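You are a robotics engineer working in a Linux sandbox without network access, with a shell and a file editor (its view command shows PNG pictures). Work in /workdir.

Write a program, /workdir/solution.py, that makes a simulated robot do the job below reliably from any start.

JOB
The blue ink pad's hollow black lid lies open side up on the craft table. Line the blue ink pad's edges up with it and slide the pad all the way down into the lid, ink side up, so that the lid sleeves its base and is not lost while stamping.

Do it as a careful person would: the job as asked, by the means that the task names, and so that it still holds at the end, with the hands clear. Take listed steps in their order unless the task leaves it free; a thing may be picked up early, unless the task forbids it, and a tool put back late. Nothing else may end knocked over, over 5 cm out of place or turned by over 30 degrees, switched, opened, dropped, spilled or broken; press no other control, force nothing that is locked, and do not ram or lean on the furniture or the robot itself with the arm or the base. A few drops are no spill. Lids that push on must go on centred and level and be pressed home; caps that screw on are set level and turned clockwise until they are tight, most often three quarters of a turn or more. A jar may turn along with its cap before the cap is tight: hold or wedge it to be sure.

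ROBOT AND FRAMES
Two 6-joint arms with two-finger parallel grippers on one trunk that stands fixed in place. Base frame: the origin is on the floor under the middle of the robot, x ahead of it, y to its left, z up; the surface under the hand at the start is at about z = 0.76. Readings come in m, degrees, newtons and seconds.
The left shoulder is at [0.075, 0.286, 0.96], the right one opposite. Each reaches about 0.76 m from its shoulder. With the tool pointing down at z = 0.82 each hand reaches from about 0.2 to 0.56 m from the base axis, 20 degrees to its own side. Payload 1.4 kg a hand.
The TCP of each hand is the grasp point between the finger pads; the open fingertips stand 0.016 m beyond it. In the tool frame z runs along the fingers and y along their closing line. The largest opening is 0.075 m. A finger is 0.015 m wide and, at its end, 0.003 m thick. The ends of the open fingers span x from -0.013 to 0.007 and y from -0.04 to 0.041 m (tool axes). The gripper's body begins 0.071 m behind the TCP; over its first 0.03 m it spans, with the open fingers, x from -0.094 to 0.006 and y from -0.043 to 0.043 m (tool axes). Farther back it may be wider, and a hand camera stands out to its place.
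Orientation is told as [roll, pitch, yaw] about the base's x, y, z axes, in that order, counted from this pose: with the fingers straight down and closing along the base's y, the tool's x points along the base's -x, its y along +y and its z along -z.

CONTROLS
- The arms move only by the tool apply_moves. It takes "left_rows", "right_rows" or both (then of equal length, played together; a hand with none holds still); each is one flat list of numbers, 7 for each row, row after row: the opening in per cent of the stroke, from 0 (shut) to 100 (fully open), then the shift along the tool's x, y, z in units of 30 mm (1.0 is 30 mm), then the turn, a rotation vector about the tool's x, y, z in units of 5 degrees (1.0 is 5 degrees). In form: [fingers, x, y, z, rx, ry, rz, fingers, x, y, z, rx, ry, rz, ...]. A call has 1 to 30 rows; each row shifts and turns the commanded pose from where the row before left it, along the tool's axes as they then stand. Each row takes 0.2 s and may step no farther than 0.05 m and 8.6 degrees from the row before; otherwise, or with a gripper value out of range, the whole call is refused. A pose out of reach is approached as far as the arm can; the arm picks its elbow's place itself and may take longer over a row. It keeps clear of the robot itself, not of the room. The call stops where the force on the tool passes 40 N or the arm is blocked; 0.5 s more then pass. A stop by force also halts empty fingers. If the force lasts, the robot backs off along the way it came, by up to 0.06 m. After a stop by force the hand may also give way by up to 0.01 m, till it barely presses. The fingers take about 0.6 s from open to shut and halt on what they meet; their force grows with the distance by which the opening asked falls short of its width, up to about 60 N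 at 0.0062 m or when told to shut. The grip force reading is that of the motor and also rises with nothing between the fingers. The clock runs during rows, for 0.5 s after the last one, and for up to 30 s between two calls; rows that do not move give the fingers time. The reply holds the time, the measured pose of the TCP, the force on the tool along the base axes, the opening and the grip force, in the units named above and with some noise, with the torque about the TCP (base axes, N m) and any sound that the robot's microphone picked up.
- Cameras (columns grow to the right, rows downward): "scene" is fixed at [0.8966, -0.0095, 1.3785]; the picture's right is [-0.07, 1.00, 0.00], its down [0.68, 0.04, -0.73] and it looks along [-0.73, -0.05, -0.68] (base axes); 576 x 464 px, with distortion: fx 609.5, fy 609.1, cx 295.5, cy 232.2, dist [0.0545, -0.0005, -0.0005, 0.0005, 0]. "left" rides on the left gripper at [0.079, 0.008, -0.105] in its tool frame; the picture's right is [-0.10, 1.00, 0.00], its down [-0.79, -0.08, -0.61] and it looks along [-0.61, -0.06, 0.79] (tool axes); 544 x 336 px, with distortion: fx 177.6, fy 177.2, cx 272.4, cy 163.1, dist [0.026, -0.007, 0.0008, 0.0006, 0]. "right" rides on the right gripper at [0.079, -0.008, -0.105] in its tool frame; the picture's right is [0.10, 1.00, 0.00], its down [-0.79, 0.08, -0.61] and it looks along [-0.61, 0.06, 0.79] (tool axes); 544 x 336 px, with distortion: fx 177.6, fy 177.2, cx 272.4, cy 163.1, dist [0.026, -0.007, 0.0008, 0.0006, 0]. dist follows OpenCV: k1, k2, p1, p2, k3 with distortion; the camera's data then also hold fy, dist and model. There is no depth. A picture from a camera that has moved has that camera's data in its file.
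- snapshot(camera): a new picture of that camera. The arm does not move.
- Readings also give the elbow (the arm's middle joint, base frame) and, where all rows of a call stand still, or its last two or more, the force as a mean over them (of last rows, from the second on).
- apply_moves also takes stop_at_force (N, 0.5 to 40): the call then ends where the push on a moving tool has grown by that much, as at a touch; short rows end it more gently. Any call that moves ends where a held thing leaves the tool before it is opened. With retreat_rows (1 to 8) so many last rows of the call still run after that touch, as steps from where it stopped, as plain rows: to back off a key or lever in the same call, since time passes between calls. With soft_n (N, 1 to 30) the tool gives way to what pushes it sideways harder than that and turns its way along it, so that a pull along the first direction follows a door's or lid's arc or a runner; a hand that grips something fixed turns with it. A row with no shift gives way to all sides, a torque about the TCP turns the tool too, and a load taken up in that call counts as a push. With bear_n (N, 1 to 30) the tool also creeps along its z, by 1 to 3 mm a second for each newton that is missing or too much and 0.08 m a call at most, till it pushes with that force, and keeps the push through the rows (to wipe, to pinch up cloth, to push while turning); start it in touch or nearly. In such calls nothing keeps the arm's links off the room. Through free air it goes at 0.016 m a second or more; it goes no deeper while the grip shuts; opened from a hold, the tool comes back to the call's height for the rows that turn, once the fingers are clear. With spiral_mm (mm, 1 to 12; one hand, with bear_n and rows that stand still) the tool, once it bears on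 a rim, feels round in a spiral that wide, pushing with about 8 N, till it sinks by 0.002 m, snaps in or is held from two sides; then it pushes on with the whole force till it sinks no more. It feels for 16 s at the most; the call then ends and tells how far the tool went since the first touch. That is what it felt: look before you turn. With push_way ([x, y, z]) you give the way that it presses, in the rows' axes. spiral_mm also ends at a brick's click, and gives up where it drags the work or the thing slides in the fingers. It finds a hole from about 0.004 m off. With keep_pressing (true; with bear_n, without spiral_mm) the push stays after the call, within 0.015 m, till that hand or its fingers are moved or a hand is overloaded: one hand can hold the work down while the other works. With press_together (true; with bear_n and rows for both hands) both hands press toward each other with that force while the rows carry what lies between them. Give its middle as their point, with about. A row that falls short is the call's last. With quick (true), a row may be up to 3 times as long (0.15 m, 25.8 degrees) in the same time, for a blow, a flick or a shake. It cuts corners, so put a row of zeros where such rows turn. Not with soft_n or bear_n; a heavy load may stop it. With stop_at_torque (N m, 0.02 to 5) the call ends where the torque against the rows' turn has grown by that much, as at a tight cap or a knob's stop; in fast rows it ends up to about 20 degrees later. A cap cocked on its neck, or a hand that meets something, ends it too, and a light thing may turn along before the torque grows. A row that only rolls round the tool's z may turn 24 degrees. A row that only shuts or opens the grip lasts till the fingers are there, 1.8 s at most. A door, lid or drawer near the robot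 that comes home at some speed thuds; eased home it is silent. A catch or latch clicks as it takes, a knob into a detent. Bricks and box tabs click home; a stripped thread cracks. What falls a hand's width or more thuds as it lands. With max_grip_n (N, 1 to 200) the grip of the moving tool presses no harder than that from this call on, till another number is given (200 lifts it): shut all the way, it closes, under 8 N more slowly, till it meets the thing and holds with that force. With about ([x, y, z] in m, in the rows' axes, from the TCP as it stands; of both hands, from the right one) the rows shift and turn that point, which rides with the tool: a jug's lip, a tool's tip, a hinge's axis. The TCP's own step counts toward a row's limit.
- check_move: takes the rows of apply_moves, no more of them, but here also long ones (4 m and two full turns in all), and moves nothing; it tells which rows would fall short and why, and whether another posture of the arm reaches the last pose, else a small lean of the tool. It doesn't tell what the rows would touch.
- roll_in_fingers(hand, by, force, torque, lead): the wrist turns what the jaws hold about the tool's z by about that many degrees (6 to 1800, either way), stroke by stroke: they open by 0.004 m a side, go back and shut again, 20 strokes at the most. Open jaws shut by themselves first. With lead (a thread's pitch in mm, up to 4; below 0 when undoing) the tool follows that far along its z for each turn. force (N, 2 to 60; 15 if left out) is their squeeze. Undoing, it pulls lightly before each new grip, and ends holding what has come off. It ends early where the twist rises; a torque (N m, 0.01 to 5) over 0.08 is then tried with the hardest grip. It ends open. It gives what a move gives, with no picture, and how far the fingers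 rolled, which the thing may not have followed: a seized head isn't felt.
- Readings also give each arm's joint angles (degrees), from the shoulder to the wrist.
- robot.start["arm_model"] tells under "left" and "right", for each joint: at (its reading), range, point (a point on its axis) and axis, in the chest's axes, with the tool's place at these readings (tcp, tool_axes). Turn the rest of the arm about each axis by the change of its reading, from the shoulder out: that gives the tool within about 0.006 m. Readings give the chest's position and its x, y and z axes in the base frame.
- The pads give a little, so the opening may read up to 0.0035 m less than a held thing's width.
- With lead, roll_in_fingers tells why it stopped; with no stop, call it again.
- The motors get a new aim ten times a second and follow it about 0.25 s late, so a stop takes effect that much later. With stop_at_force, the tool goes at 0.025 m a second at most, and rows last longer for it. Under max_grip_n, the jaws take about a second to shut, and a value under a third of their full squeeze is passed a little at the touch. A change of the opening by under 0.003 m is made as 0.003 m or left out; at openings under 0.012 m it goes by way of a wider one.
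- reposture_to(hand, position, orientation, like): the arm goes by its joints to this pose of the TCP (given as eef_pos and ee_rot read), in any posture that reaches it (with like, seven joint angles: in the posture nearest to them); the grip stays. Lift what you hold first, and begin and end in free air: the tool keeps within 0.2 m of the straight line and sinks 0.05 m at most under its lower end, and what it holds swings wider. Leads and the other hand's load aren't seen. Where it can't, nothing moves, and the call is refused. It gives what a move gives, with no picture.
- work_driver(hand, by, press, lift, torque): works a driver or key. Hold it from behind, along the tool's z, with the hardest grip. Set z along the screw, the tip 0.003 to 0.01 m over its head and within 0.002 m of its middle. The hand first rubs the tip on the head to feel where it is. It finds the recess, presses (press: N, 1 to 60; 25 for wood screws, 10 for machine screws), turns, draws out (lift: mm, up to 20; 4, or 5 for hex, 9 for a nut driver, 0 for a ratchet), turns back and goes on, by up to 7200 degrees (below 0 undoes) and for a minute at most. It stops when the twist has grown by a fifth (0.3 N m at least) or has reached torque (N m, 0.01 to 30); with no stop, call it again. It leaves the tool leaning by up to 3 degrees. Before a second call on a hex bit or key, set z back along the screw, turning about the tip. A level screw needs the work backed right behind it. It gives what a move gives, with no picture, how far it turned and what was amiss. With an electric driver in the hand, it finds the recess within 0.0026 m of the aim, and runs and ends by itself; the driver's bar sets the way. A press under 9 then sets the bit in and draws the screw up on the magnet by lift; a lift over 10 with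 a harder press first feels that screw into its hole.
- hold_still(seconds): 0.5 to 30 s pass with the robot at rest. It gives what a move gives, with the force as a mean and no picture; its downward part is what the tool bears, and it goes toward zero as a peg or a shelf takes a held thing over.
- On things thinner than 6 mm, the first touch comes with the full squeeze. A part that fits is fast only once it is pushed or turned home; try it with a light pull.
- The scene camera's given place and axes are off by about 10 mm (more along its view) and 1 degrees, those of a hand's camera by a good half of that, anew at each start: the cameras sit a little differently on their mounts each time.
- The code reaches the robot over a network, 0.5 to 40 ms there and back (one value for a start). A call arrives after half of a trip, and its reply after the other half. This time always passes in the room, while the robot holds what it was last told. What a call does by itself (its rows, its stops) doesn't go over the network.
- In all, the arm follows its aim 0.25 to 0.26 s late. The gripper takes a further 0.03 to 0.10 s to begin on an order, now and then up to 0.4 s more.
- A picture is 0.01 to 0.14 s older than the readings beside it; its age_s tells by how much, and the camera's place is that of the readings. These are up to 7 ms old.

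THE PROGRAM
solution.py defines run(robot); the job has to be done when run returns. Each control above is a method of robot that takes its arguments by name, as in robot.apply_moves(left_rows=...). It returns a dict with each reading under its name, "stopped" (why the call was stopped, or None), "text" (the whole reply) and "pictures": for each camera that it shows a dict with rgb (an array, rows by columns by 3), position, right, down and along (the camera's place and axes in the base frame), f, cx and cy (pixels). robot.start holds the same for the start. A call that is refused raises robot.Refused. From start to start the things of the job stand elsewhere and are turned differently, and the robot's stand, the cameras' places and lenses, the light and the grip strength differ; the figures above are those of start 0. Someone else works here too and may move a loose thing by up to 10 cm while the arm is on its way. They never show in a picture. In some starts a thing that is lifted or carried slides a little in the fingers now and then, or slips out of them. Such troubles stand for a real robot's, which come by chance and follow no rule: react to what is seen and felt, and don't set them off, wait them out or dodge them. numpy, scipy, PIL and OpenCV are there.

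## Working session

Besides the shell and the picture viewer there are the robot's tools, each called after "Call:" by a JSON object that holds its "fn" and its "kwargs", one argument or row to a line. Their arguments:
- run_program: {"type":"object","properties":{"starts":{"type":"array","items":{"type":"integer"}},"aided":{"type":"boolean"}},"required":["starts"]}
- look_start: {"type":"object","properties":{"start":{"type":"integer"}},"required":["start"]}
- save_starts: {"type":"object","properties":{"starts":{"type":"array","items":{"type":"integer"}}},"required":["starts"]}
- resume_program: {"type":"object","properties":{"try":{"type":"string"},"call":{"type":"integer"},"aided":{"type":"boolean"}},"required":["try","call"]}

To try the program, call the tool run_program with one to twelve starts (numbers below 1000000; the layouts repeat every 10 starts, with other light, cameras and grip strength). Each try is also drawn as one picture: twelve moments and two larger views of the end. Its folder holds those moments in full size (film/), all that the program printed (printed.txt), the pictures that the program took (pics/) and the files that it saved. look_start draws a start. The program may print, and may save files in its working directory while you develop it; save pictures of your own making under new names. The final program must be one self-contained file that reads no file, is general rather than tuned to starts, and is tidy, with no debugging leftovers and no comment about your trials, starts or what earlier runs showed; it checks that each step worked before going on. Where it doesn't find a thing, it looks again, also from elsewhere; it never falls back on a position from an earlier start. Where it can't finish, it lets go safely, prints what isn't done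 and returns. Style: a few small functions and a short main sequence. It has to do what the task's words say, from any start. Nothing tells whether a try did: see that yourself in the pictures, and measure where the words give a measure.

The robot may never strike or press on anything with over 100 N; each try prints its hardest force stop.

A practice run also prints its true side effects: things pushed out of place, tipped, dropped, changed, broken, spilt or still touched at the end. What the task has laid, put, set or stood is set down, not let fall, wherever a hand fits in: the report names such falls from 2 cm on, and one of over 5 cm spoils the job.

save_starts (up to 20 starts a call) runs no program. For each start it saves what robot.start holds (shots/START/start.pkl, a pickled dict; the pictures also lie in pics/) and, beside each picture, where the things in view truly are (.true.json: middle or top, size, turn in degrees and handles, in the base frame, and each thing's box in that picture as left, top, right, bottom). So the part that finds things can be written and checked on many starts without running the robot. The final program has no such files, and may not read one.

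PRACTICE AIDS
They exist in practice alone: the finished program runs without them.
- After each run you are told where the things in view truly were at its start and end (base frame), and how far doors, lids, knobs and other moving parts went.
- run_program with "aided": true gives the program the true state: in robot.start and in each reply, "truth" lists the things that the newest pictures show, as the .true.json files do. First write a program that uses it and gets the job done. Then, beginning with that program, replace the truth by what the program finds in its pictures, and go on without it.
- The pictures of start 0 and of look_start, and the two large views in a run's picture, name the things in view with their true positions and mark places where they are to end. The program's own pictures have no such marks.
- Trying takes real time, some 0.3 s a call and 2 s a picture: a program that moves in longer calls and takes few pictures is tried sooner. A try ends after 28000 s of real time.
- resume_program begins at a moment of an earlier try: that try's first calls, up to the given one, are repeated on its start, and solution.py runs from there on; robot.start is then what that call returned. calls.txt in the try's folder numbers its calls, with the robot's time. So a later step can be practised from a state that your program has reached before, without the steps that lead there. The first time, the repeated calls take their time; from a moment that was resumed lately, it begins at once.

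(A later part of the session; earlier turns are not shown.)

View /workdir/z.png

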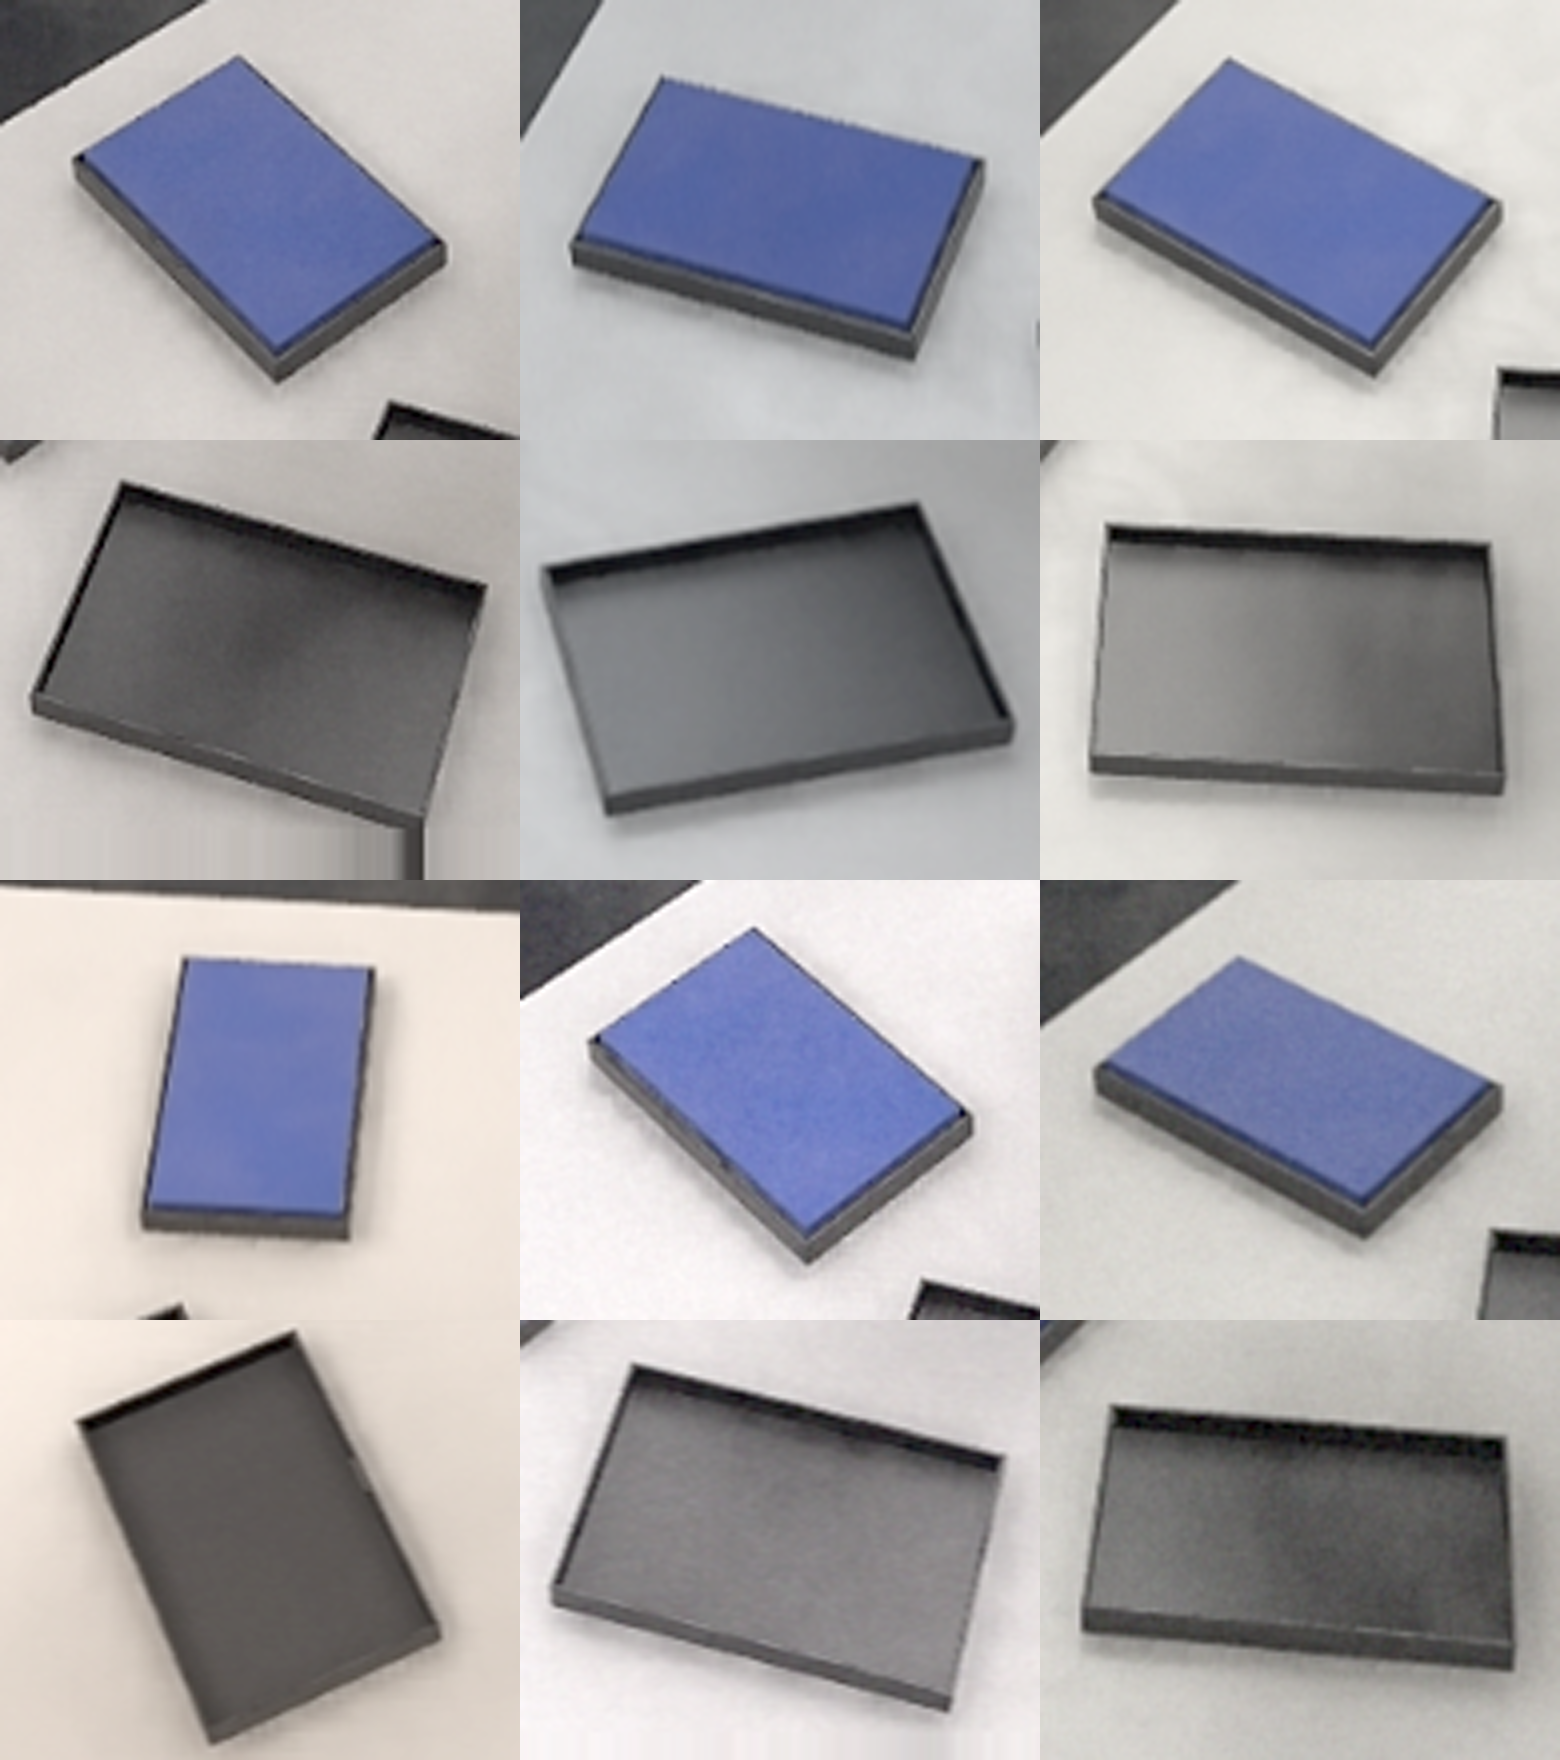

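View /workdir/m1.png

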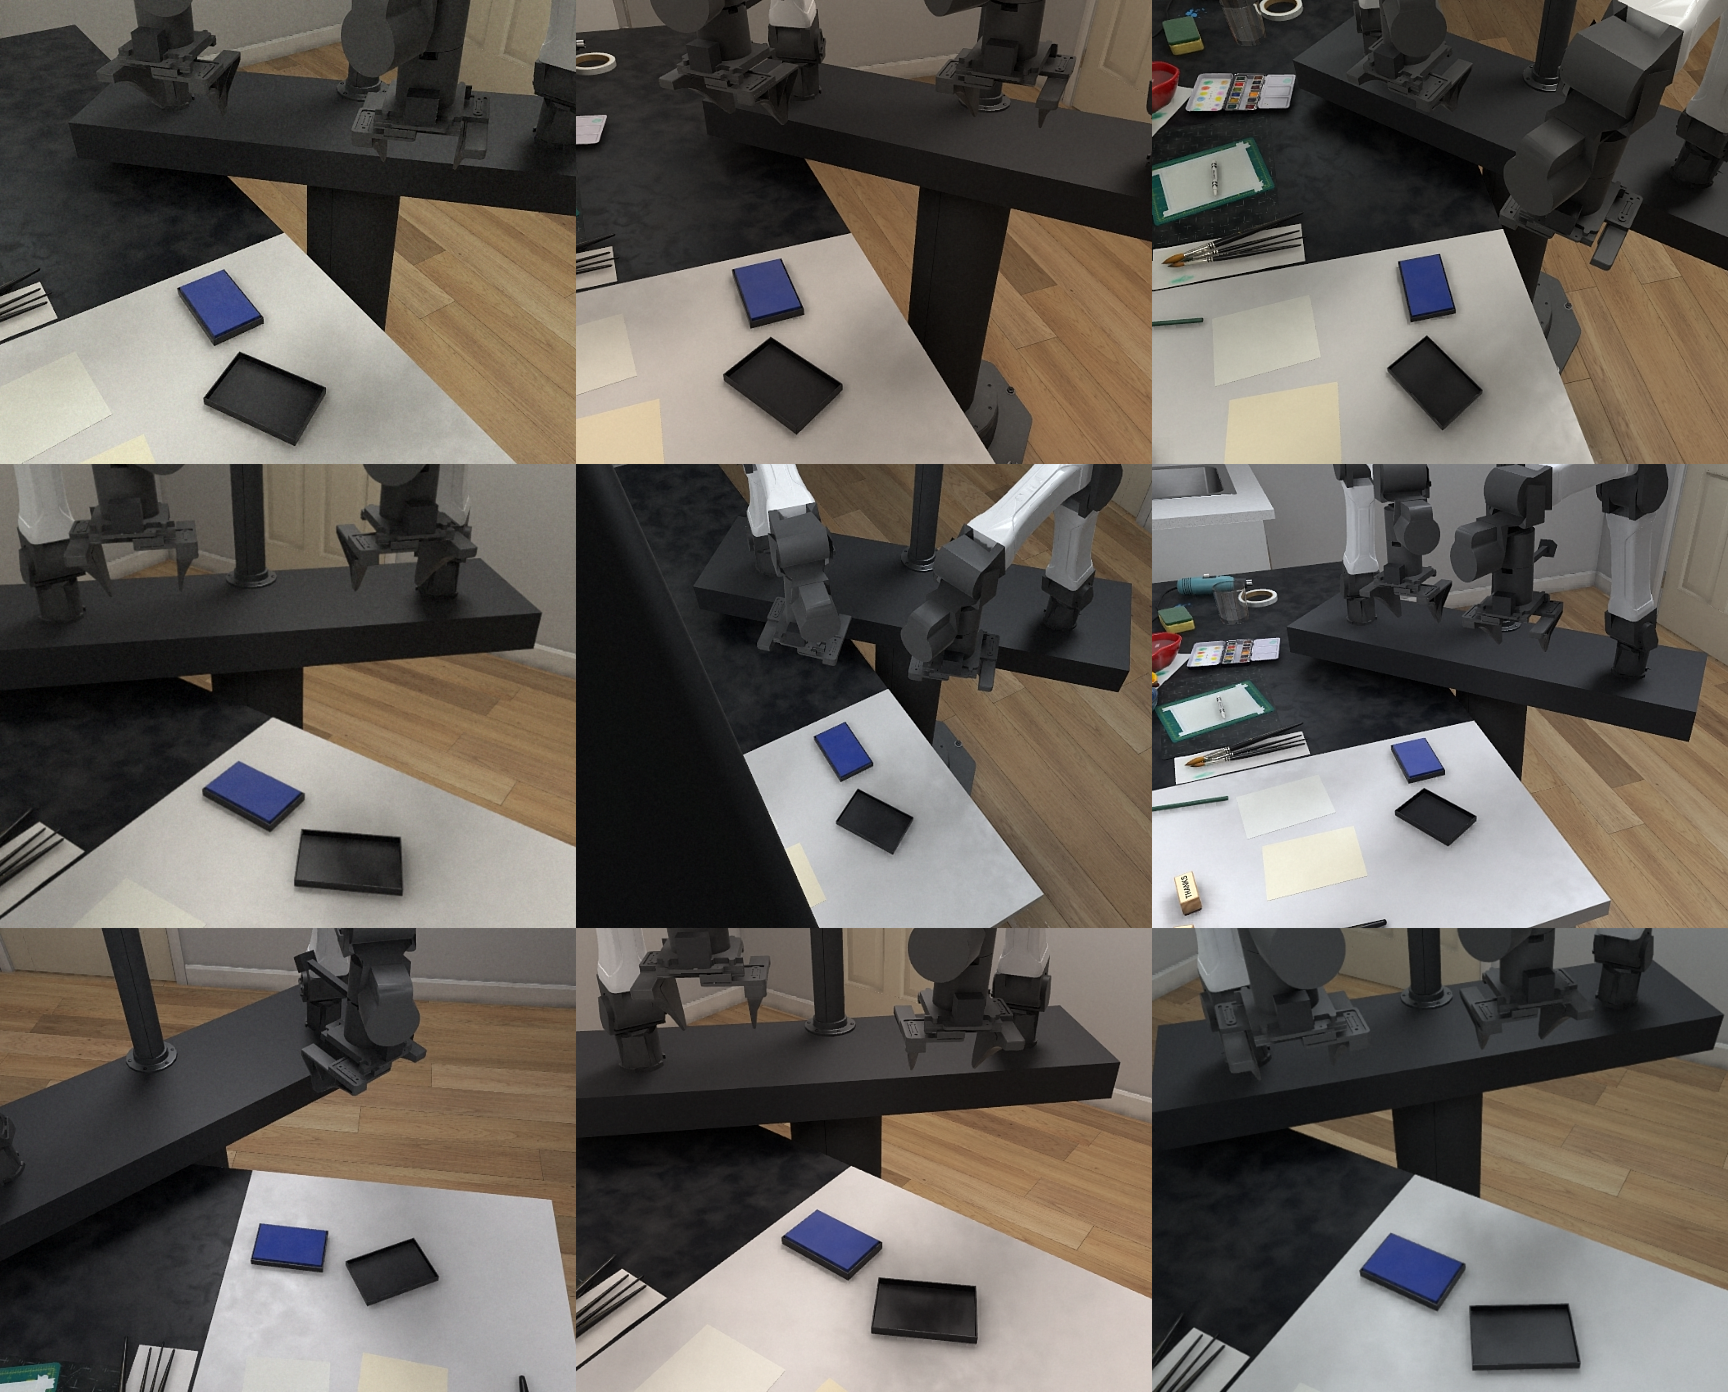

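```bash
mkdir -p /workdir/dev; cd /workdir/dev; cat > kin.py <<'EOF'
import numpy as np,pickle
from scipy.spatial.transform import Rotation as Rot
from scipy.optimize import least_squares
R0=np.diag([-1.,1,-1])
def fk(m,q):
    R=np.array(m['tool_axes']).T; p=np.array(m['tcp'])
    for j in range(6,-1,-1):
        a=np.array(m['axis'][j])
        if not a.any(): continue
        Q=Rot.from_rotvec(a/np.linalg.norm(a)*np.radians(q[j]-m['at'][j])).as_matrix()
        c=np.array(m['point'][j]); p=c+Q@(p-c); R=Q@R
    return p+[0,0,0.96],R
def ik(m,p,R):
    idx=[0,1,3,4,5,6]; rg=np.array(m['range'])[idx]
    def f(x):
        q=np.zeros(7);q[idx]=x;pp,RR=fk(m,q)
        return np.r_[pp-p,0.3*Rot.from_matrix(RR@R.T).as_rotvec()]
    best=None
    for j7 in(-80,80):
        x0=np.array([30,50,60,60,90,j7.__float__()])
        r=least_squares(f,x0,bounds=(rg[:,0],rg[:,1]),x_scale=50)
        if best is None or r.cost<best.cost:best=r
    return best.x,np.linalg.norm(best.fun)
if __name__=='__main__':
    s=pickle.load(open('../shots/0/start.pkl','rb'))
    for lid in [(0.53,-0.021),(0.566,-0.057),(0.53,0.12),(0.53,0.05),(0.495,0.085),(0.636,0.156)]:
        print(lid)
        for h in('left','right'):
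            for yaw in(75,-105):
                out=[]
                for t in(-30,-20,-10,0,10,20,30):
                    R=Rot.from_euler('z',yaw,degrees=True).as_matrix()@R0@Rot.from_euler('y',t,degrees=True).as_matrix()
                    q,e=ik(s['arm_model'][h],np.r_[lid,0.785],R)
                    out.append(f'{t}:{e*1000:3.0f}/e{q[2]:3.0f}')
                print('  ',h,yaw,' '.join(out),q.round())
EOF
python3 kin.py
```

```text
(0.53, -0.021)
   left 75 -30: 53/e 15 -20: 40/e 14 -10: 29/e 14 0: 19/e 14 10: 10/e 14 20:  4/e 14 30:  0/e 14 [22. 88. 14. 74. 60. 98.]
   left -105 -30: 10/e 14 -20: 19/e 14 -10: 29/e 14 0: 41/e 14 10: 54/e 14 20: 67/e 14 30: 81/e 14 [ 45.  87.  14.  84. 116. -63.]
   right 75 -30:  0/e 61 -20:  0/e 41 -10: 12/e 14 0: 36/e 14 10: 60/e 14 20: 85/e 14 30:109/e 19 [ 39.  84.  19.  88. 109. -38.]
   right -105 -30:113/e 22 -20: 91/e 18 -10: 73/e 14 0: 60/e 37 10: 51/e 55 20: 45/e 67 30: 43/e 76 [ 17.  57.  76.  33.  63. 118.]
(0.566, -0.057)
   left 75 -30: 92/e 14 -20: 79/e 14 -10: 67/e 14 0: 57/e 14 10: 48/e 14 20: 40/e 14 30: 35/e 14 [ 24.  88.  14.  68.  61. 104.]
   left -105 -30: 46/e 14 -20: 56/e 14 -10: 68/e 14 0: 80/e 14 10: 93/e 14 20:107/e 14 30:121/e 14 [ 45.  87.  14.  79. 117. -66.]
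   right 75 -30:  0/e 49 -20:  2/e 14 -10: 24/e 14 0: 46/e 14 10: 68/e 14 20: 90/e 14 30:113/e 16 [ 34.  86.  16.  88. 111. -43.]
   right -105 -30:100/e 19 -20: 77/e 15 -10: 56/e 14 0: 39/e 14 10: 29/e 43 20: 23/e 58 30: 21/e 67 [ 13.  61.  67.  38.  63. 118.]
(0.53, 0.12)
   left 75 -30:  0/e 40 -20:  0/e 48 -10:  0/e 52 0:  0/e 54 10:  0/e 54 20:  0/e 53 30:  0/e 49 [ 7. 70. 49. 65. 60. 81.]
   left -105 -30:  0/e 54 -20:  0/e 54 -10:  0/e 52 0:  0/e 47 10:  0/e 41 20:  0/e 29 30:  6/e 15 [ 34.  87.  15.  88. 118. -69.]
   right 75 -30: 22/e 14 -20: 49/e 14 -10: 77/e 14 0:105/e 14 10:133/e 14 20:161/e 14 30:188/e 14 [ 47.  86.  14.  85. 105. -32.]
   right -105 -30:189/e 14 -20:167/e 14 -10:146/e 14 0:129/e 14 10:115/e 14 20:107/e 14 30:104/e 14 [ 27.  88.  14.  64.  63. 118.]
(0.53, 0.05)
   left 75 -30: 19/e 18 -20:  9/e 14 -10:  0/e 14 0:  0/e 34 10:  0/e 40 20:  0/e 43 30:  0/e 43 [15. 73. 43. 64. 60. 90.]
   left -105 -30:  0/e 41 -20:  0/e 33 -10:  1/e 14 0:  9/e 14 10: 19/e 14 20: 30/e 14 30: 42/e 14 [ 40.  88.  14.  87. 117. -65.]
   right 75 -30:  0/e 37 -20: 17/e 14 -10: 43/e 14 0: 69/e 14 10: 95/e 14 20:121/e 14 30:147/e 15 [ 43.  86.  15.  88. 107. -35.]
   right -105 -30:150/e 16 -20:128/e 14 -10:108/e 14 0: 92/e 14 10: 82/e 14 20: 76/e 44 30: 75/e 57 [ 22.  67.  57.  43.  63. 118.]
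(0.495, 0.085)
   left 75 -30:  0/e 49 -20:  0/e 57 -10:  0/e 63 0:  0/e 66 10:  0/e 68 20:  0/e 69 30:  0/e 68 [12. 61. 68. 53. 60. 86.]
   left -105 -30:  0/e 68 -20:  0/e 66 -10:  0/e 62 0:  0/e 57 10:  0/e 49 20:  0/e 38 30:  4/e 20 [ 39.  85.  20.  88. 117. -63.]
   right 75 -30:  0/e 46 -20: 11/e 14 -10: 39/e 14 0: 67/e 14 10: 94/e 14 20:122/e 14 30:149/e 16 [ 47.  85.  16.  88. 105. -30.]
   right -105 -30:166/e 18 -20:145/e 14 -10:127/e 14 0:112/e 14 10:103/e 25 20: 98/e 50 30: 96/e 62 [ 26.  64.  62.  41.  63. 118.]
(0.636, 0.156)
   left 75 -30: 49/e 14 -20: 48/e 14 -10: 48/e 14 0: 49/e 14 10: 52/e 14 20: 57/e 14 30: 62/e 14 [ 3. 88. 14. 77. 61. 82.]
   left -105 -30: 51/e 14 -20: 49/e 14 -10: 48/e 14 0: 48/e 14 10: 50/e 14 20: 53/e 14 30: 58/e 14 [ 25.  88.  14.  76. 120. -83.]
   right 75 -30:106/e 14 -20:132/e 14 -10:158/e 14 0:184/e 14 10:211/e 14 20:238/e 14 30:264/e 14 [ 44.  86.  14.  74. 107. -41.]
   right -105 -30:237/e 14 -20:215/e 14 -10:194/e 14 0:175/e 14 10:158/e 14 20:145/e 14 30:136/e 14 [ 26.  89.  14.  54.  66. 118.]
```

```bash
cd /workdir; cat > dev/lib0.py <<'EOF'
import numpy as np, pickle, cv2
from scipy.spatial.transform import Rotation as Rot
R0=np.diag([-1.,1,-1])
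def rot(v): return Rot.from_rotvec(v).as_matrix()
def rvec(R): return Rot.from_matrix(R).as_rotvec()
def down(yaw,tilt=0): return rot([0,0,np.radians(yaw)])@R0@rot([0,np.radians(tilt),0])
LOG=[]
class Arm:
    def __init__(s,robot,side):
        s.robot,s.side=robot,side; s.read(robot.start); s.p,s.R=s.mp.copy(),s.mR.copy(); s.grip=100
    def read(s,r):
        s.r=r; s.mp=np.array(r[s.side+'_eef_pos']); s.mR=Rot.from_euler('xyz',r[s.side+'_ee_rot'],degrees=True).as_matrix()@R0
    def go(s,p,R,step=0.03,turn=7,rest=0,tag='',**kw):
        p=np.array(p,float)
        n=int(max(1,np.ceil(np.linalg.norm(p-s.p)/step),np.ceil(np.degrees(np.linalg.norm(rvec(s.R.T@R)))/turn)))
        w=rvec(s.R.T@R)/n; d=(p-s.p)/n; rows=[];Rk=s.R
        for k in range(n):
            rows+=[s.grip,*(Rk.T@d/0.03),*(np.degrees(w)/5)]; Rk=Rk@rot(w)
        rows+=[s.grip,0,0,0,0,0,0]*rest
        r=s.robot.apply_moves(**{s.side+'_rows':[float(x) for x in rows]},**kw)
        s.p,s.R=p,R; s.read(r)
        print(tag,'t',r['time'],'cmd',p.round(4),'err mm',((s.mp-p)*1000).round(1),'deg',np.degrees(rvec(s.mR@R.T)).round(1),'F',r[s.side+'_force'],'w',r[s.side+'_gripper_width'],r[s.side+'_finger_force'],r['stopped'],list(r['pictures']))
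        LOG.append(dict(tag=tag,cmd=(p,R),r=r))
        return r
    def snap(s,cam=None,tag=''):
        r=s.robot.snapshot(camera=cam or s.side); LOG.append(dict(tag=tag,cmd=(s.p,s.R),r=r)); return r
def save(): pickle.dump(LOG,open('log.pkl','wb'))
def thing(r,n): return [t for t in r['truth'] if t['name']==n][0]
EOF
cat dev/lib0.py > solution.py; cat >> solution.py <<'EOF'
def run(robot):
    print(robot.start['truth'])
    a=Arm(robot,'left')
    pad=np.array(thing(robot.start,'ink pad')['centre']); lid=np.array(thing(robot.start,'ink pad lid')['centre'])
    r=a.go(pad+[0,0,0.16],down(45),tag='above');print(r['text']); print(r.keys())
    r=a.snap();print(r['text'])
    for z in(0.11,0.07,0.045):
        a.go(pad+[0,0,z],down(45),tag='pad');a.snap()
    a.snap('scene');a.snap('right')
    for k in range(5):
        a.go(a.p+[0.002,0,0],a.R,tag='x')
    for k in range(5):
        a.go(a.p+[-0.002,0,0],a.R,tag='-x')
    for k in range(5):
        a.go(a.p+[0,0.002,0],a.R,tag='y')
    for k in range(5):
        a.go(a.p+[0,-0.002,0],a.R,tag='-y')
    for k in range(5):
        a.go(a.p+[0,0,0.002],a.R,tag='z')
    for k in range(5):
        a.go(a.p+[0,0,-0.002],a.R,tag='-z')
    a.go(lid+[0,0,0.10],down(75),tag='lid');a.snap()
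    a.go(lid+[0,0,0.05],down(75),tag='lid');a.snap()
    for g in (90,50,0):
        a.grip=g;a.go(a.p,a.R,rest=4,tag='grip');a.snap()
    a.snap('scene')
    save()
EOF
```

```text
(no output)
```

Call:
{"fn": "run_program", "kwargs": {
  "starts": [5],
  "aided": true
}}

```text
start 5: the program ran to its end; ended at 34 s after 51 calls; force stops 0; side effects: none; picture: runs/002_start5/film.png
truly, at the start (base frame, m): ink pad middle [0.375, -0.007, 0.767], turned -135.0 degrees; ink pad lid middle [0.495, 0.085, 0.765], turned -105.0 degrees; fine paint brush middle [0.457, -0.282, 0.763], turned -41.0 degrees; practice card middle [0.566, -0.155, 0.76], turned -131.0 degrees; thin paint brush middle [0.465, -0.302, 0.764], turned -38.0 degrees; medium paint brush middle [0.485, -0.295, 0.765], turned -45.0 degrees; thick paint brush middle [0.458, -0.321, 0.766], turned -30.0 degrees; narrow brush towel middle [0.488, -0.306, 0.76], its own corners [[0.433, -0.198, 0.76], [0.378, -0.255, 0.76], [0.543, -0.414, 0.762], [0.598, -0.357, 0.761]], 100% lying open; flat greeting card middle [0.651, -0.042, 0.76], turned -138.0 degrees; bottom-edge tape strip middle [0.325, -0.424, 0.764], turned -121.0 degrees; left-edge tape strip middle [0.414, -0.414, 0.764], turned 149.0 degrees; white wax crayon middle [0.382, -0.446, 0.768], turned 48.0 degrees; watercolour card middle [0.384, -0.46, 0.764], turned -121.0 degrees; small craft mat middle [0.385, -0.462, 0.762], turned -121.0 degrees; large craft mat middle [0.375, -0.464, 0.761], turned -133.0 degrees; sketching pencil middle [0.644, -0.318, 0.763], turned -53.0 degrees
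truly, at the end (base frame, m): ink pad middle [0.4, -0.082, 0.767], turned -139.0 degrees; ink pad lid middle [0.495, 0.085, 0.765], turned -105.0 degrees; flat greeting card middle [0.651, -0.042, 0.76], turned -138.0 degrees; practice card middle [0.566, -0.155, 0.76], turned -131.0 degrees; fine paint brush middle [0.457, -0.282, 0.763], turned -41.0 degrees; soft dusting brush middle [0.778, 0.042, 0.77], turned -43.0 degrees; thin paint brush middle [0.465, -0.302, 0.764], turned -38.0 degrees; medium paint brush middle [0.485, -0.295, 0.765], turned -45.0 degrees; thick paint brush middle [0.458, -0.321, 0.766], turned -30.0 degrees; narrow brush towel middle [0.488, -0.306, 0.76], its own corners [[0.433, -0.198, 0.76], [0.378, -0.255, 0.76], [0.543, -0.414, 0.762], [0.598, -0.357, 0.761]], 100% lying open; thanks stamp middle [0.778, -0.155, 0.773], turned -127.0 degrees; bottom-edge tape strip middle [0.325, -0.424, 0.764], turned -121.0 degrees; left-edge tape strip middle [0.414, -0.414, 0.764], turned 149.0 degrees; hello stamp middle [0.849, -0.099, 0.773], turned -147.0 degrees; white wax crayon middle [0.382, -0.446, 0.768], turned 48.0 degrees; watercolour card middle [0.384, -0.46, 0.764], turned -121.0 degrees
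0.001 0.812] err mm [-20.   41.7  14.5] deg [  0.5   0.5 -11.2] F [0.8, -1.9, -0.9] w 0.075 0.0 None []
-y t 16.9 cmd [ 0.375 -0.001  0.812] err mm [-20.7  43.   14.8] deg [  0.5   0.5 -11.3] F [1.3, 0.0, -1.3] w 0.075 0.2 None []
-y t 17.7 cmd [ 0.375 -0.003  0.812] err mm [-20.9  44.2  14.9] deg [  0.4   0.5 -11.4] F [0.2, 1.1, -1.4] w 0.075 0.1 None []
-y t 18.4 cmd [ 0.375 -0.005  0.812] err mm [-19.8  44.4  16.2] deg [  0.3   0.3 -11.3] F [-1.2, 0.9, -0.8] w 0.075 0.0 None []
-y t 19.1 cmd [ 0.375 -0.007  0.812] err mm [-19.3  43.9  17.9] deg [  0.1  -0.  -11.3] F [-1.0, 1.9, -1.6] w 0.075 0.1 None []
z t 19.9 cmd [ 0.375 -0.007  0.814] err mm [-20.3  44.3  16.2] deg [  0.3   0.3 -11.3] F [-0.7, 1.8, -1.4] w 0.075 0.1 None []
z t 20.6 cmd [ 0.375 -0.007  0.816] err mm [-20.4  44.1  15.6] deg [  0.4   0.3 -11.3] F [0.1, -0.1, -2.3] w 0.075 0.0 None []
z t 21.3 cmd [ 0.375 -0.007  0.818] err mm [-20.7  44.1  14.6] deg [  0.4   0.5 -11.3] F [0.6, 1.6, -1.2] w 0.075 0.1 None []
z t 22.1 cmd [ 0.375 -0.007  0.82 ] err mm [-20.9  44.4  13.6] deg [  0.5   0.5 -11.3] F [-0.4, 1.3, -1.3] w 0.075 0.0 None []
z t 22.8 cmd [ 0.375 -0.007  0.822] err mm [-21.6  45.2  11.9] deg [  0.6   0.8 -11.3] F [-0.2, 0.8, -1.9] w 0.075 0.0 None []
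-z t 23.5 cmd [ 0.375 -0.007  0.82 ] err mm [-20.6  44.2  14.1] deg [  0.6   0.6 -11.3] F [-0.9, 1.3, -1.1] w 0.075 0.0 None []
-z t 24.2 cmd [ 0.375 -0.007  0.818] err mm [-20.3  43.9  16.1] deg [  0.5   0.5 -11.3] F [-0.5, 0.6, -0.6] w 0.075 0.2 None []
-z t 25.0 cmd [ 0.375 -0.007  0.816] err mm [-19.5  43.2  17.9] deg [  0.3   0.3 -11.3] F [1.3, 0.3, -1.0] w 0.075 0.0 None []
-z t 25.7 cmd [ 0.375 -0.007  0.814] err mm [-17.7  41.8  19.5] deg [  0.   -0.2 -11.3] F [2.2, -1.5, 1.0] w 0.075 0.1 None []
-z t 26.4 cmd [ 0.375 -0.007  0.812] err mm [-18.   41.5  20.6] deg [  0.   -0.2 -11.3] F [1.1, -0.6, 1.1] w 0.075 0.1 None []
lid t 28.2 cmd [0.495 0.085 0.865] err mm [-5.1 16.8 22. ] deg [ -0.1  -0.6 -11.9] F [-11.8, 4.7, -2.3] w 0.075 0.1 None []
lid t 29.1 cmd [0.495 0.085 0.815] err mm [-2.  16.3 26.5] deg [ -0.1  -0.9 -11.8] F [-5.1, 2.4, 1.6] w 0.075 0.0 None []
grip t 30.7 cmd [0.495 0.085 0.815] err mm [-4.2 16.5 24.3] deg [ -0.   -0.3 -11.7] F [-5.0, 2.3, 0.2] w 0.068 0.0 None []
grip t 32.4 cmd [0.495 0.085 0.815] err mm [-3.2 15.9 21.7] deg [ -0.   -0.6 -11.5] F [1.4, -0.1, 0.6] w 0.0381 0.1 None []
grip t 34.2 cmd [0.495 0.085 0.815] err mm [-4.  16.1 21.4] deg [  0.   -0.4 -11.3] F [-2.6, 0.8, 0.7] w 0.0 40.8 None []
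```

```bash
cd /workdir; ls runs/002_start5 runs/002_start5/pics; cut -c1-260 runs/002_start5/printed.txt | head -90; head -20 runs/002_start5/calls.txt
```

```text
runs/002_start5:
calls.txt
film
film.png
log.pkl
pics
printed.txt
solution.py

runs/002_start5/pics:
000_left.json
000_left.png
000_right.json
000_right.png
000_scene.json
000_scene.png
002_left.json
002_left.png
004_left.json
004_left.png
006_left.json
006_left.png
008_left.json
008_left.png
009_scene.json
009_scene.png
010_right.json
010_right.png
046_left.json
046_left.png
048_left.json
048_left.png
051_left.json
051_left.png
053_left.json
053_left.png
055_left.json
055_left.png
056_scene.json
056_scene.png
[{'name': 'ink pad', 'centre': [0.375, -0.007, 0.767], 'size': [0.106, 0.068, 0.014], 'yaw': -135.0, 'tilt': 0, 'foot_top_z': [0.76, 0.774]}, {'name': 'ink pad lid', 'centre': [0.495, 0.085, 0.765], 'size': [0.111, 0.073, 0.01], 'yaw': -105.0, 'tilt': 0, 'foot
above t 1.8 cmd [ 0.375 -0.007  0.927] err mm [-20.9  43.5  22.2] deg [ -0.   -0.3 -11.3] F [-3.2, 4.3, -1.5] w 0.075 0.0 None []
time: 1.8
left_eef_pos: [0.3541, 0.0365, 0.9492]
left_ee_rot: [-0.2, -0.2, 33.7]
left_force: [-3.2, 4.3, -1.5]
left_wrist_torque: [0.0, 0.01, 0.02]
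left_gripper_width: 0.075
left_finger_force: 0.0
left_joint angles: [35.9, 30.6, 0.0, 72.5, 76.6, 90.1, 69.6]
left_elbow: [0.1851, 0.2089, 1.1869]
left hand out of reach, approached as far as the arm can: row 6 (row 6: the arm would meet the other arm; short by 0.021 m and 5.0 degrees)
right_eef_pos: [0.322, -0.0831, 0.962]
right_ee_rot: [-0.6, 0.3, 0.1]
right_force: [-0.1, 0.5, 0.3]
right_wrist_torque: [0.01, -0.02, -0.03]
right_gripper_width: 0.075
right_finger_force: 0.2
right_joint angles: [35.5, 23.6, 0.0, 80.2, 76.8, 90.3, 35.3]
right_elbow: [0.1619, -0.227, 1.202]
left joints allow a turn about the tool's z of: [0.0, -40.0]
chest position: [-0.0002, -0.0, 0.96]
chest axes: [[1.0, 0.0, 0.0], [0.0, 1.0, 0.0], [0.0, 0.0, 1.0]]
dict_keys(['stopped', 'text', 'time', 'left_eef_pos', 'left_ee_rot', 'left_force', 'left_wrist_torque', 'left_gripper_width', 'left_finger_force', 'left_joint angles', 'left_elbow', 'left hand out of reach, approached as far as the arm can', 'right_eef_pos', '
taken
pad t 2.7 cmd [ 0.375 -0.007  0.877] err mm [-17.8  40.9  25.3] deg [ -0.4  -1.  -11.3] F [-0.4, 1.3, 2.1] w 0.075 0.1 None []
pad t 3.7 cmd [ 0.375 -0.007  0.837] err mm [-17.7  40.7  25.4] deg [ -0.4  -0.8 -11.3] F [0.2, -0.2, 1.3] w 0.075 0.1 None []
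pad t 4.4 cmd [ 0.375 -0.007  0.812] err mm [-17.9  40.6  23.9] deg [ -0.2  -0.7 -11.3] F [0.4, 0.8, 1.3] w 0.075 0.0 None []
x t 5.3 cmd [ 0.377 -0.007  0.812] err mm [-20.2  41.5  22.3] deg [ -0.1  -0.5 -11.2] F [-2.9, 2.1, 1.3] w 0.075 0.1 None []
x t 6.0 cmd [ 0.379 -0.007  0.812] err mm [-21.1  41.3  20.5] deg [ -0.1  -0.3 -11.1] F [-3.2, 2.7, 0.6] w 0.075 0.2 None []
x t 6.7 cmd [ 0.381 -0.007  0.812] err mm [-20.5  40.1  21.2] deg [ -0.1  -0.5 -11.1] F [-3.5, 2.6, 0.5] w 0.075 0.0 None []
x t 7.5 cmd [ 0.383 -0.007  0.812] err mm [-20.6  39.2  21.6] deg [ -0.2  -0.6 -11.2] F [-3.8, 2.8, -0.2] w 0.075 0.2 None []
x t 8.2 cmd [ 0.385 -0.007  0.812] err mm [-20.2  38.2  22.1] deg [ -0.2  -0.6 -11.2] F [-4.2, 2.2, 1.5] w 0.075 0.2 None []
-x t 8.9 cmd [ 0.383 -0.007  0.812] err mm [-18.1  38.   22.2] deg [ -0.2  -0.7 -11.2] F [-1.0, 0.9, 0.4] w 0.075 0.0 None []
-x t 9.6 cmd [ 0.381 -0.007  0.812] err mm [-18.4  39.3  20. ] deg [ -0.   -0.3 -11.3] F [0.8, -1.0, 0.1] w 0.075 0.1 None []
-x t 10.4 cmd [ 0.379 -0.007  0.812] err mm [-18.2  39.9  18.6] deg [  0.1  -0.1 -11.3] F [1.8, -1.3, 0.8] w 0.075 0.0 None []
-x t 11.1 cmd [ 0.377 -0.007  0.812] err mm [-19.7  41.5  15.3] deg [  0.3   0.4 -11.4] F [4.3, -3.2, -0.4] w 0.075 0.0 None []
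-x t 11.8 cmd [ 0.375 -0.007  0.812] err mm [-20.3  42.6  14.7] deg [  0.5   0.5 -11.4] F [4.3, -2.5, -1.2] w 0.075 0.0 None []
y t 12.6 cmd [ 0.375 -0.005  0.812] err mm [-20.1  41.6  14. ] deg [  0.5   0.5 -11.3] F [3.6, -2.5, -0.9] w 0.075 0.0 None []
y t 13.3 cmd [ 0.375 -0.003  0.812] err mm [-20.1  41.3  14.7] deg [  0.5   0.5 -11.2] F [3.8, -2.7, -0.1] w 0.075 0.1 None []
y t 14.0 cmd [ 0.375 -0.001  0.812] err mm [-19.8  39.5  14.6] deg [  0.4   0.5 -11.2] F [3.5, -3.4, -1.3] w 0.075 0.0 None []
y t 14.8 cmd [0.375 0.001 0.812] err mm [-19.8  40.1  14.2] deg [  0.4   0.5 -11.2] F [4.8, -4.5, -1.0] w 0.075 0.1 None []
y t 15.5 cmd [0.375 0.003 0.812] err mm [-19.8  39.9  14.5] deg [  0.4   0.5 -11.2] F [1.2, -1.4, 0.2] w 0.075 0.0 None []
-y t 16.2 cmd [0.375 0.001 0.812] err mm [-20.   41.7  14.5] deg [  0.5   0.5 -11.2] F [0.8, -1.9, -0.9] w 0.075 0.0 None []
-y t 16.9 cmd [ 0.375 -0.001  0.812] err mm [-20.7  43.   14.8] deg [  0.5   0.5 -11.3] F [1.3, 0.0, -1.3] w 0.075 0.2 None []
-y t 17.7 cmd [ 0.375 -0.003  0.812] err mm [-20.9  44.2  14.9] deg [  0.4   0.5 -11.4] F [0.2, 1.1, -1.4] w 0.075 0.1 None []
-y t 18.4 cmd [ 0.375 -0.005  0.812] err mm [-19.8  44.4  16.2] deg [  0.3   0.3 -11.3] F [-1.2, 0.9, -0.8] w 0.075 0.0 None []
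-y t 19.1 cmd [ 0.375 -0.007  0.812] err mm [-19.3  43.9  17.9] deg [  0.1  -0.  -11.3] F [-1.0, 1.9, -1.6] w 0.075 0.1 None []
z t 19.9 cmd [ 0.375 -0.007  0.814] err mm [-20.3  44.3  16.2] deg [  0.3   0.3 -11.3] F [-0.7, 1.8, -1.4] w 0.075 0.1 None []
z t 20.6 cmd [ 0.375 -0.007  0.816] err mm [-20.4  44.1  15.6] deg [  0.4   0.3 -11.3] F [0.1, -0.1, -2.3] w 0.075 0.0 None []
z t 21.3 cmd [ 0.375 -0.007  0.818] err mm [-20.7  44.1  14.6] deg [  0.4   0.5 -11.3] F [0.6, 1.6, -1.2] w 0.075 0.1 None []
z t 22.1 cmd [ 0.375 -0.007  0.82 ] err mm [-20.9  44.4  13.6] deg [  0.5   0.5 -11.3] F [-0.4, 1.3, -1.3] w 0.075 0.0 None []
z t 22.8 cmd [ 0.375 -0.007  0.822] err mm [-21.6  45.2  11.9] deg [  0.6   0.8 -11.3] F [-0.2, 0.8, -1.9] w 0.075 0.0 None []
-z t 23.5 cmd [ 0.375 -0.007  0.82 ] err mm [-20.6  44.2  14.1] deg [  0.6   0.6 -11.3] F [-0.9, 1.3, -1.1] w 0.075 0.0 None []
-z t 24.2 cmd [ 0.375 -0.007  0.818] err mm [-20.3  43.9  16.1] deg [  0.5   0.5 -11.3] F [-0.5, 0.6, -0.6] w 0.075 0.2 None []
-z t 25.0 cmd [ 0.375 -0.007  0.816] err mm [-19.5  43.2  17.9] deg [  0.3   0.3 -11.3] F [1.3, 0.3, -1.0] w 0.075 0.0 None []
-z t 25.7 cmd [ 0.375 -0.007  0.814] err mm [-17.7  41.8  19.5] deg [  0.   -0.2 -11.3] F [2.2, -1.5, 1.0] w 0.075 0.1 None []
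-z t 26.4 cmd [ 0.375 -0.007  0.812] err mm [-18.   41.5  20.6] deg [  0.   -0.2 -11.3] F [1.1, -0.6, 1.1] w 0.075 0.1 None []
lid t 28.2 cmd [0.495 0.085 0.865] err mm [-5.1 16.8 22. ] deg [ -0.1  -0.6 -11.9] F [-11.8, 4.7, -2.3] w 0.075 0.1 None []
lid t 29.1 cmd [0.495 0.085 0.815] err mm [-2.  16.3 26.5] deg [ -0.1  -0.9 -11.8] F [-5.1, 2.4, 1.6] w 0.075 0.0 None []
grip t 30.7 cmd [0.495 0.085 0.815] err mm [-4.2 16.5 24.3] deg [ -0.   -0.3 -11.7] F [-5.0, 2.3, 0.2] w 0.068 0.0 None []
grip t 32.4 cmd [0.495 0.085 0.815] err mm [-3.2 15.9 21.7] deg [ -0.   -0.6 -11.5] F [1.4, -0.1, 0.6] w 0.0381 0.1 None []
grip t 34.2 cmd [0.495 0.085 0.815] err mm [-4.  16.1 21.4] deg [  0.   -0.4 -11.3] F [-2.6, 0.8, 0.7] w 0.0 40.8 None []
1 1.8 s apply_moves
2 1.8 s snapshot
3 2.7 s apply_moves
4 2.7 s snapshot
5 3.7 s apply_moves
6 3.7 s snapshot
7 4.4 s apply_moves
8 4.5 s snapshot
9 4.5 s snapshot
10 4.5 s snapshot
11 5.3 s apply_moves
12 6.0 s apply_moves
13 6.7 s apply_moves
14 7.5 s apply_moves
15 8.2 s apply_moves
16 8.9 s apply_moves
17 9.6 s apply_moves
18 10.4 s apply_moves
19 11.1 s apply_moves
20 11.8 s apply_moves
```

View /workdir/runs/002_start5/film.png

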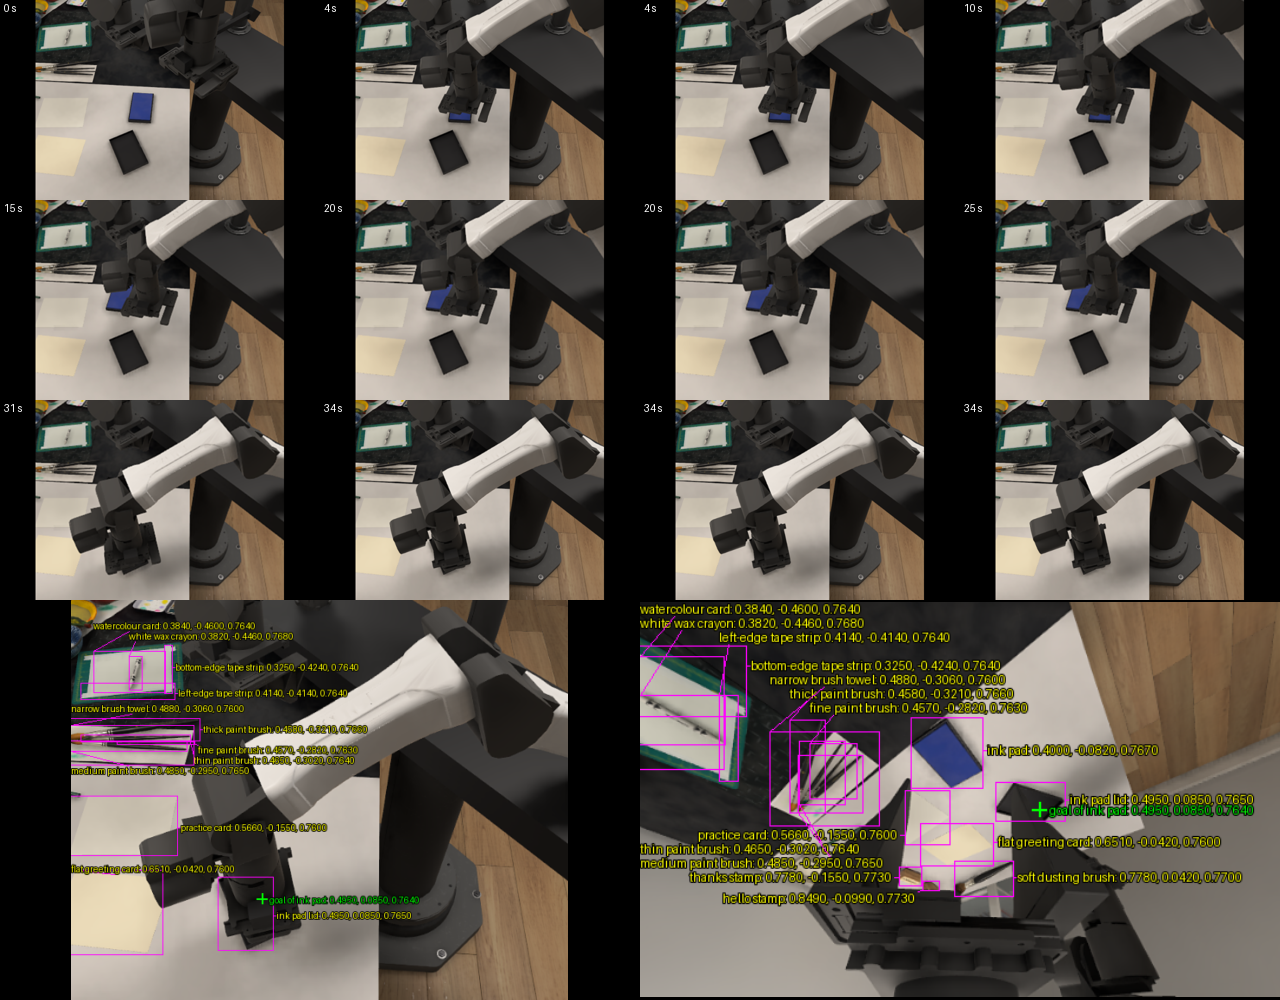

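```bash
cd /workdir; cat > dev/mont.py <<'EOF'
import sys,cv2,numpy as np
out,cols,sc=sys.argv[1],int(sys.argv[2]),float(sys.argv[3])
ims=[]
for f in sys.argv[4:]:
    im=cv2.imread(f); im=(255*(im/255.)**0.65).astype(np.uint8)
    im=cv2.resize(im,None,fx=sc,fy=sc,interpolation=cv2.INTER_CUBIC)
    cv2.putText(im,f.split('/')[-1],(5,18),0,0.6,(0,255,255),1); ims.append(im)
H=max(i.shape[0] for i in ims);W=max(i.shape[1] for i in ims)
ims=[np.pad(i,((0,H-i.shape[0]),(0,W-i.shape[1]),(0,0))) for i in ims]
while len(ims)%cols: ims.append(ims[0]*0)
cv2.imwrite(out,np.vstack([np.hstack(ims[k:k+cols]) for k in range(0,len(ims),cols)]))
EOF
cd runs/002_start5/pics; python3 ../../../dev/mont.py /workdir/v.png 2 1.7 004_left.png 008_left.png 046_left.png 048_left.png 053_left.png 055_left.png
```

```text
(no output)
```

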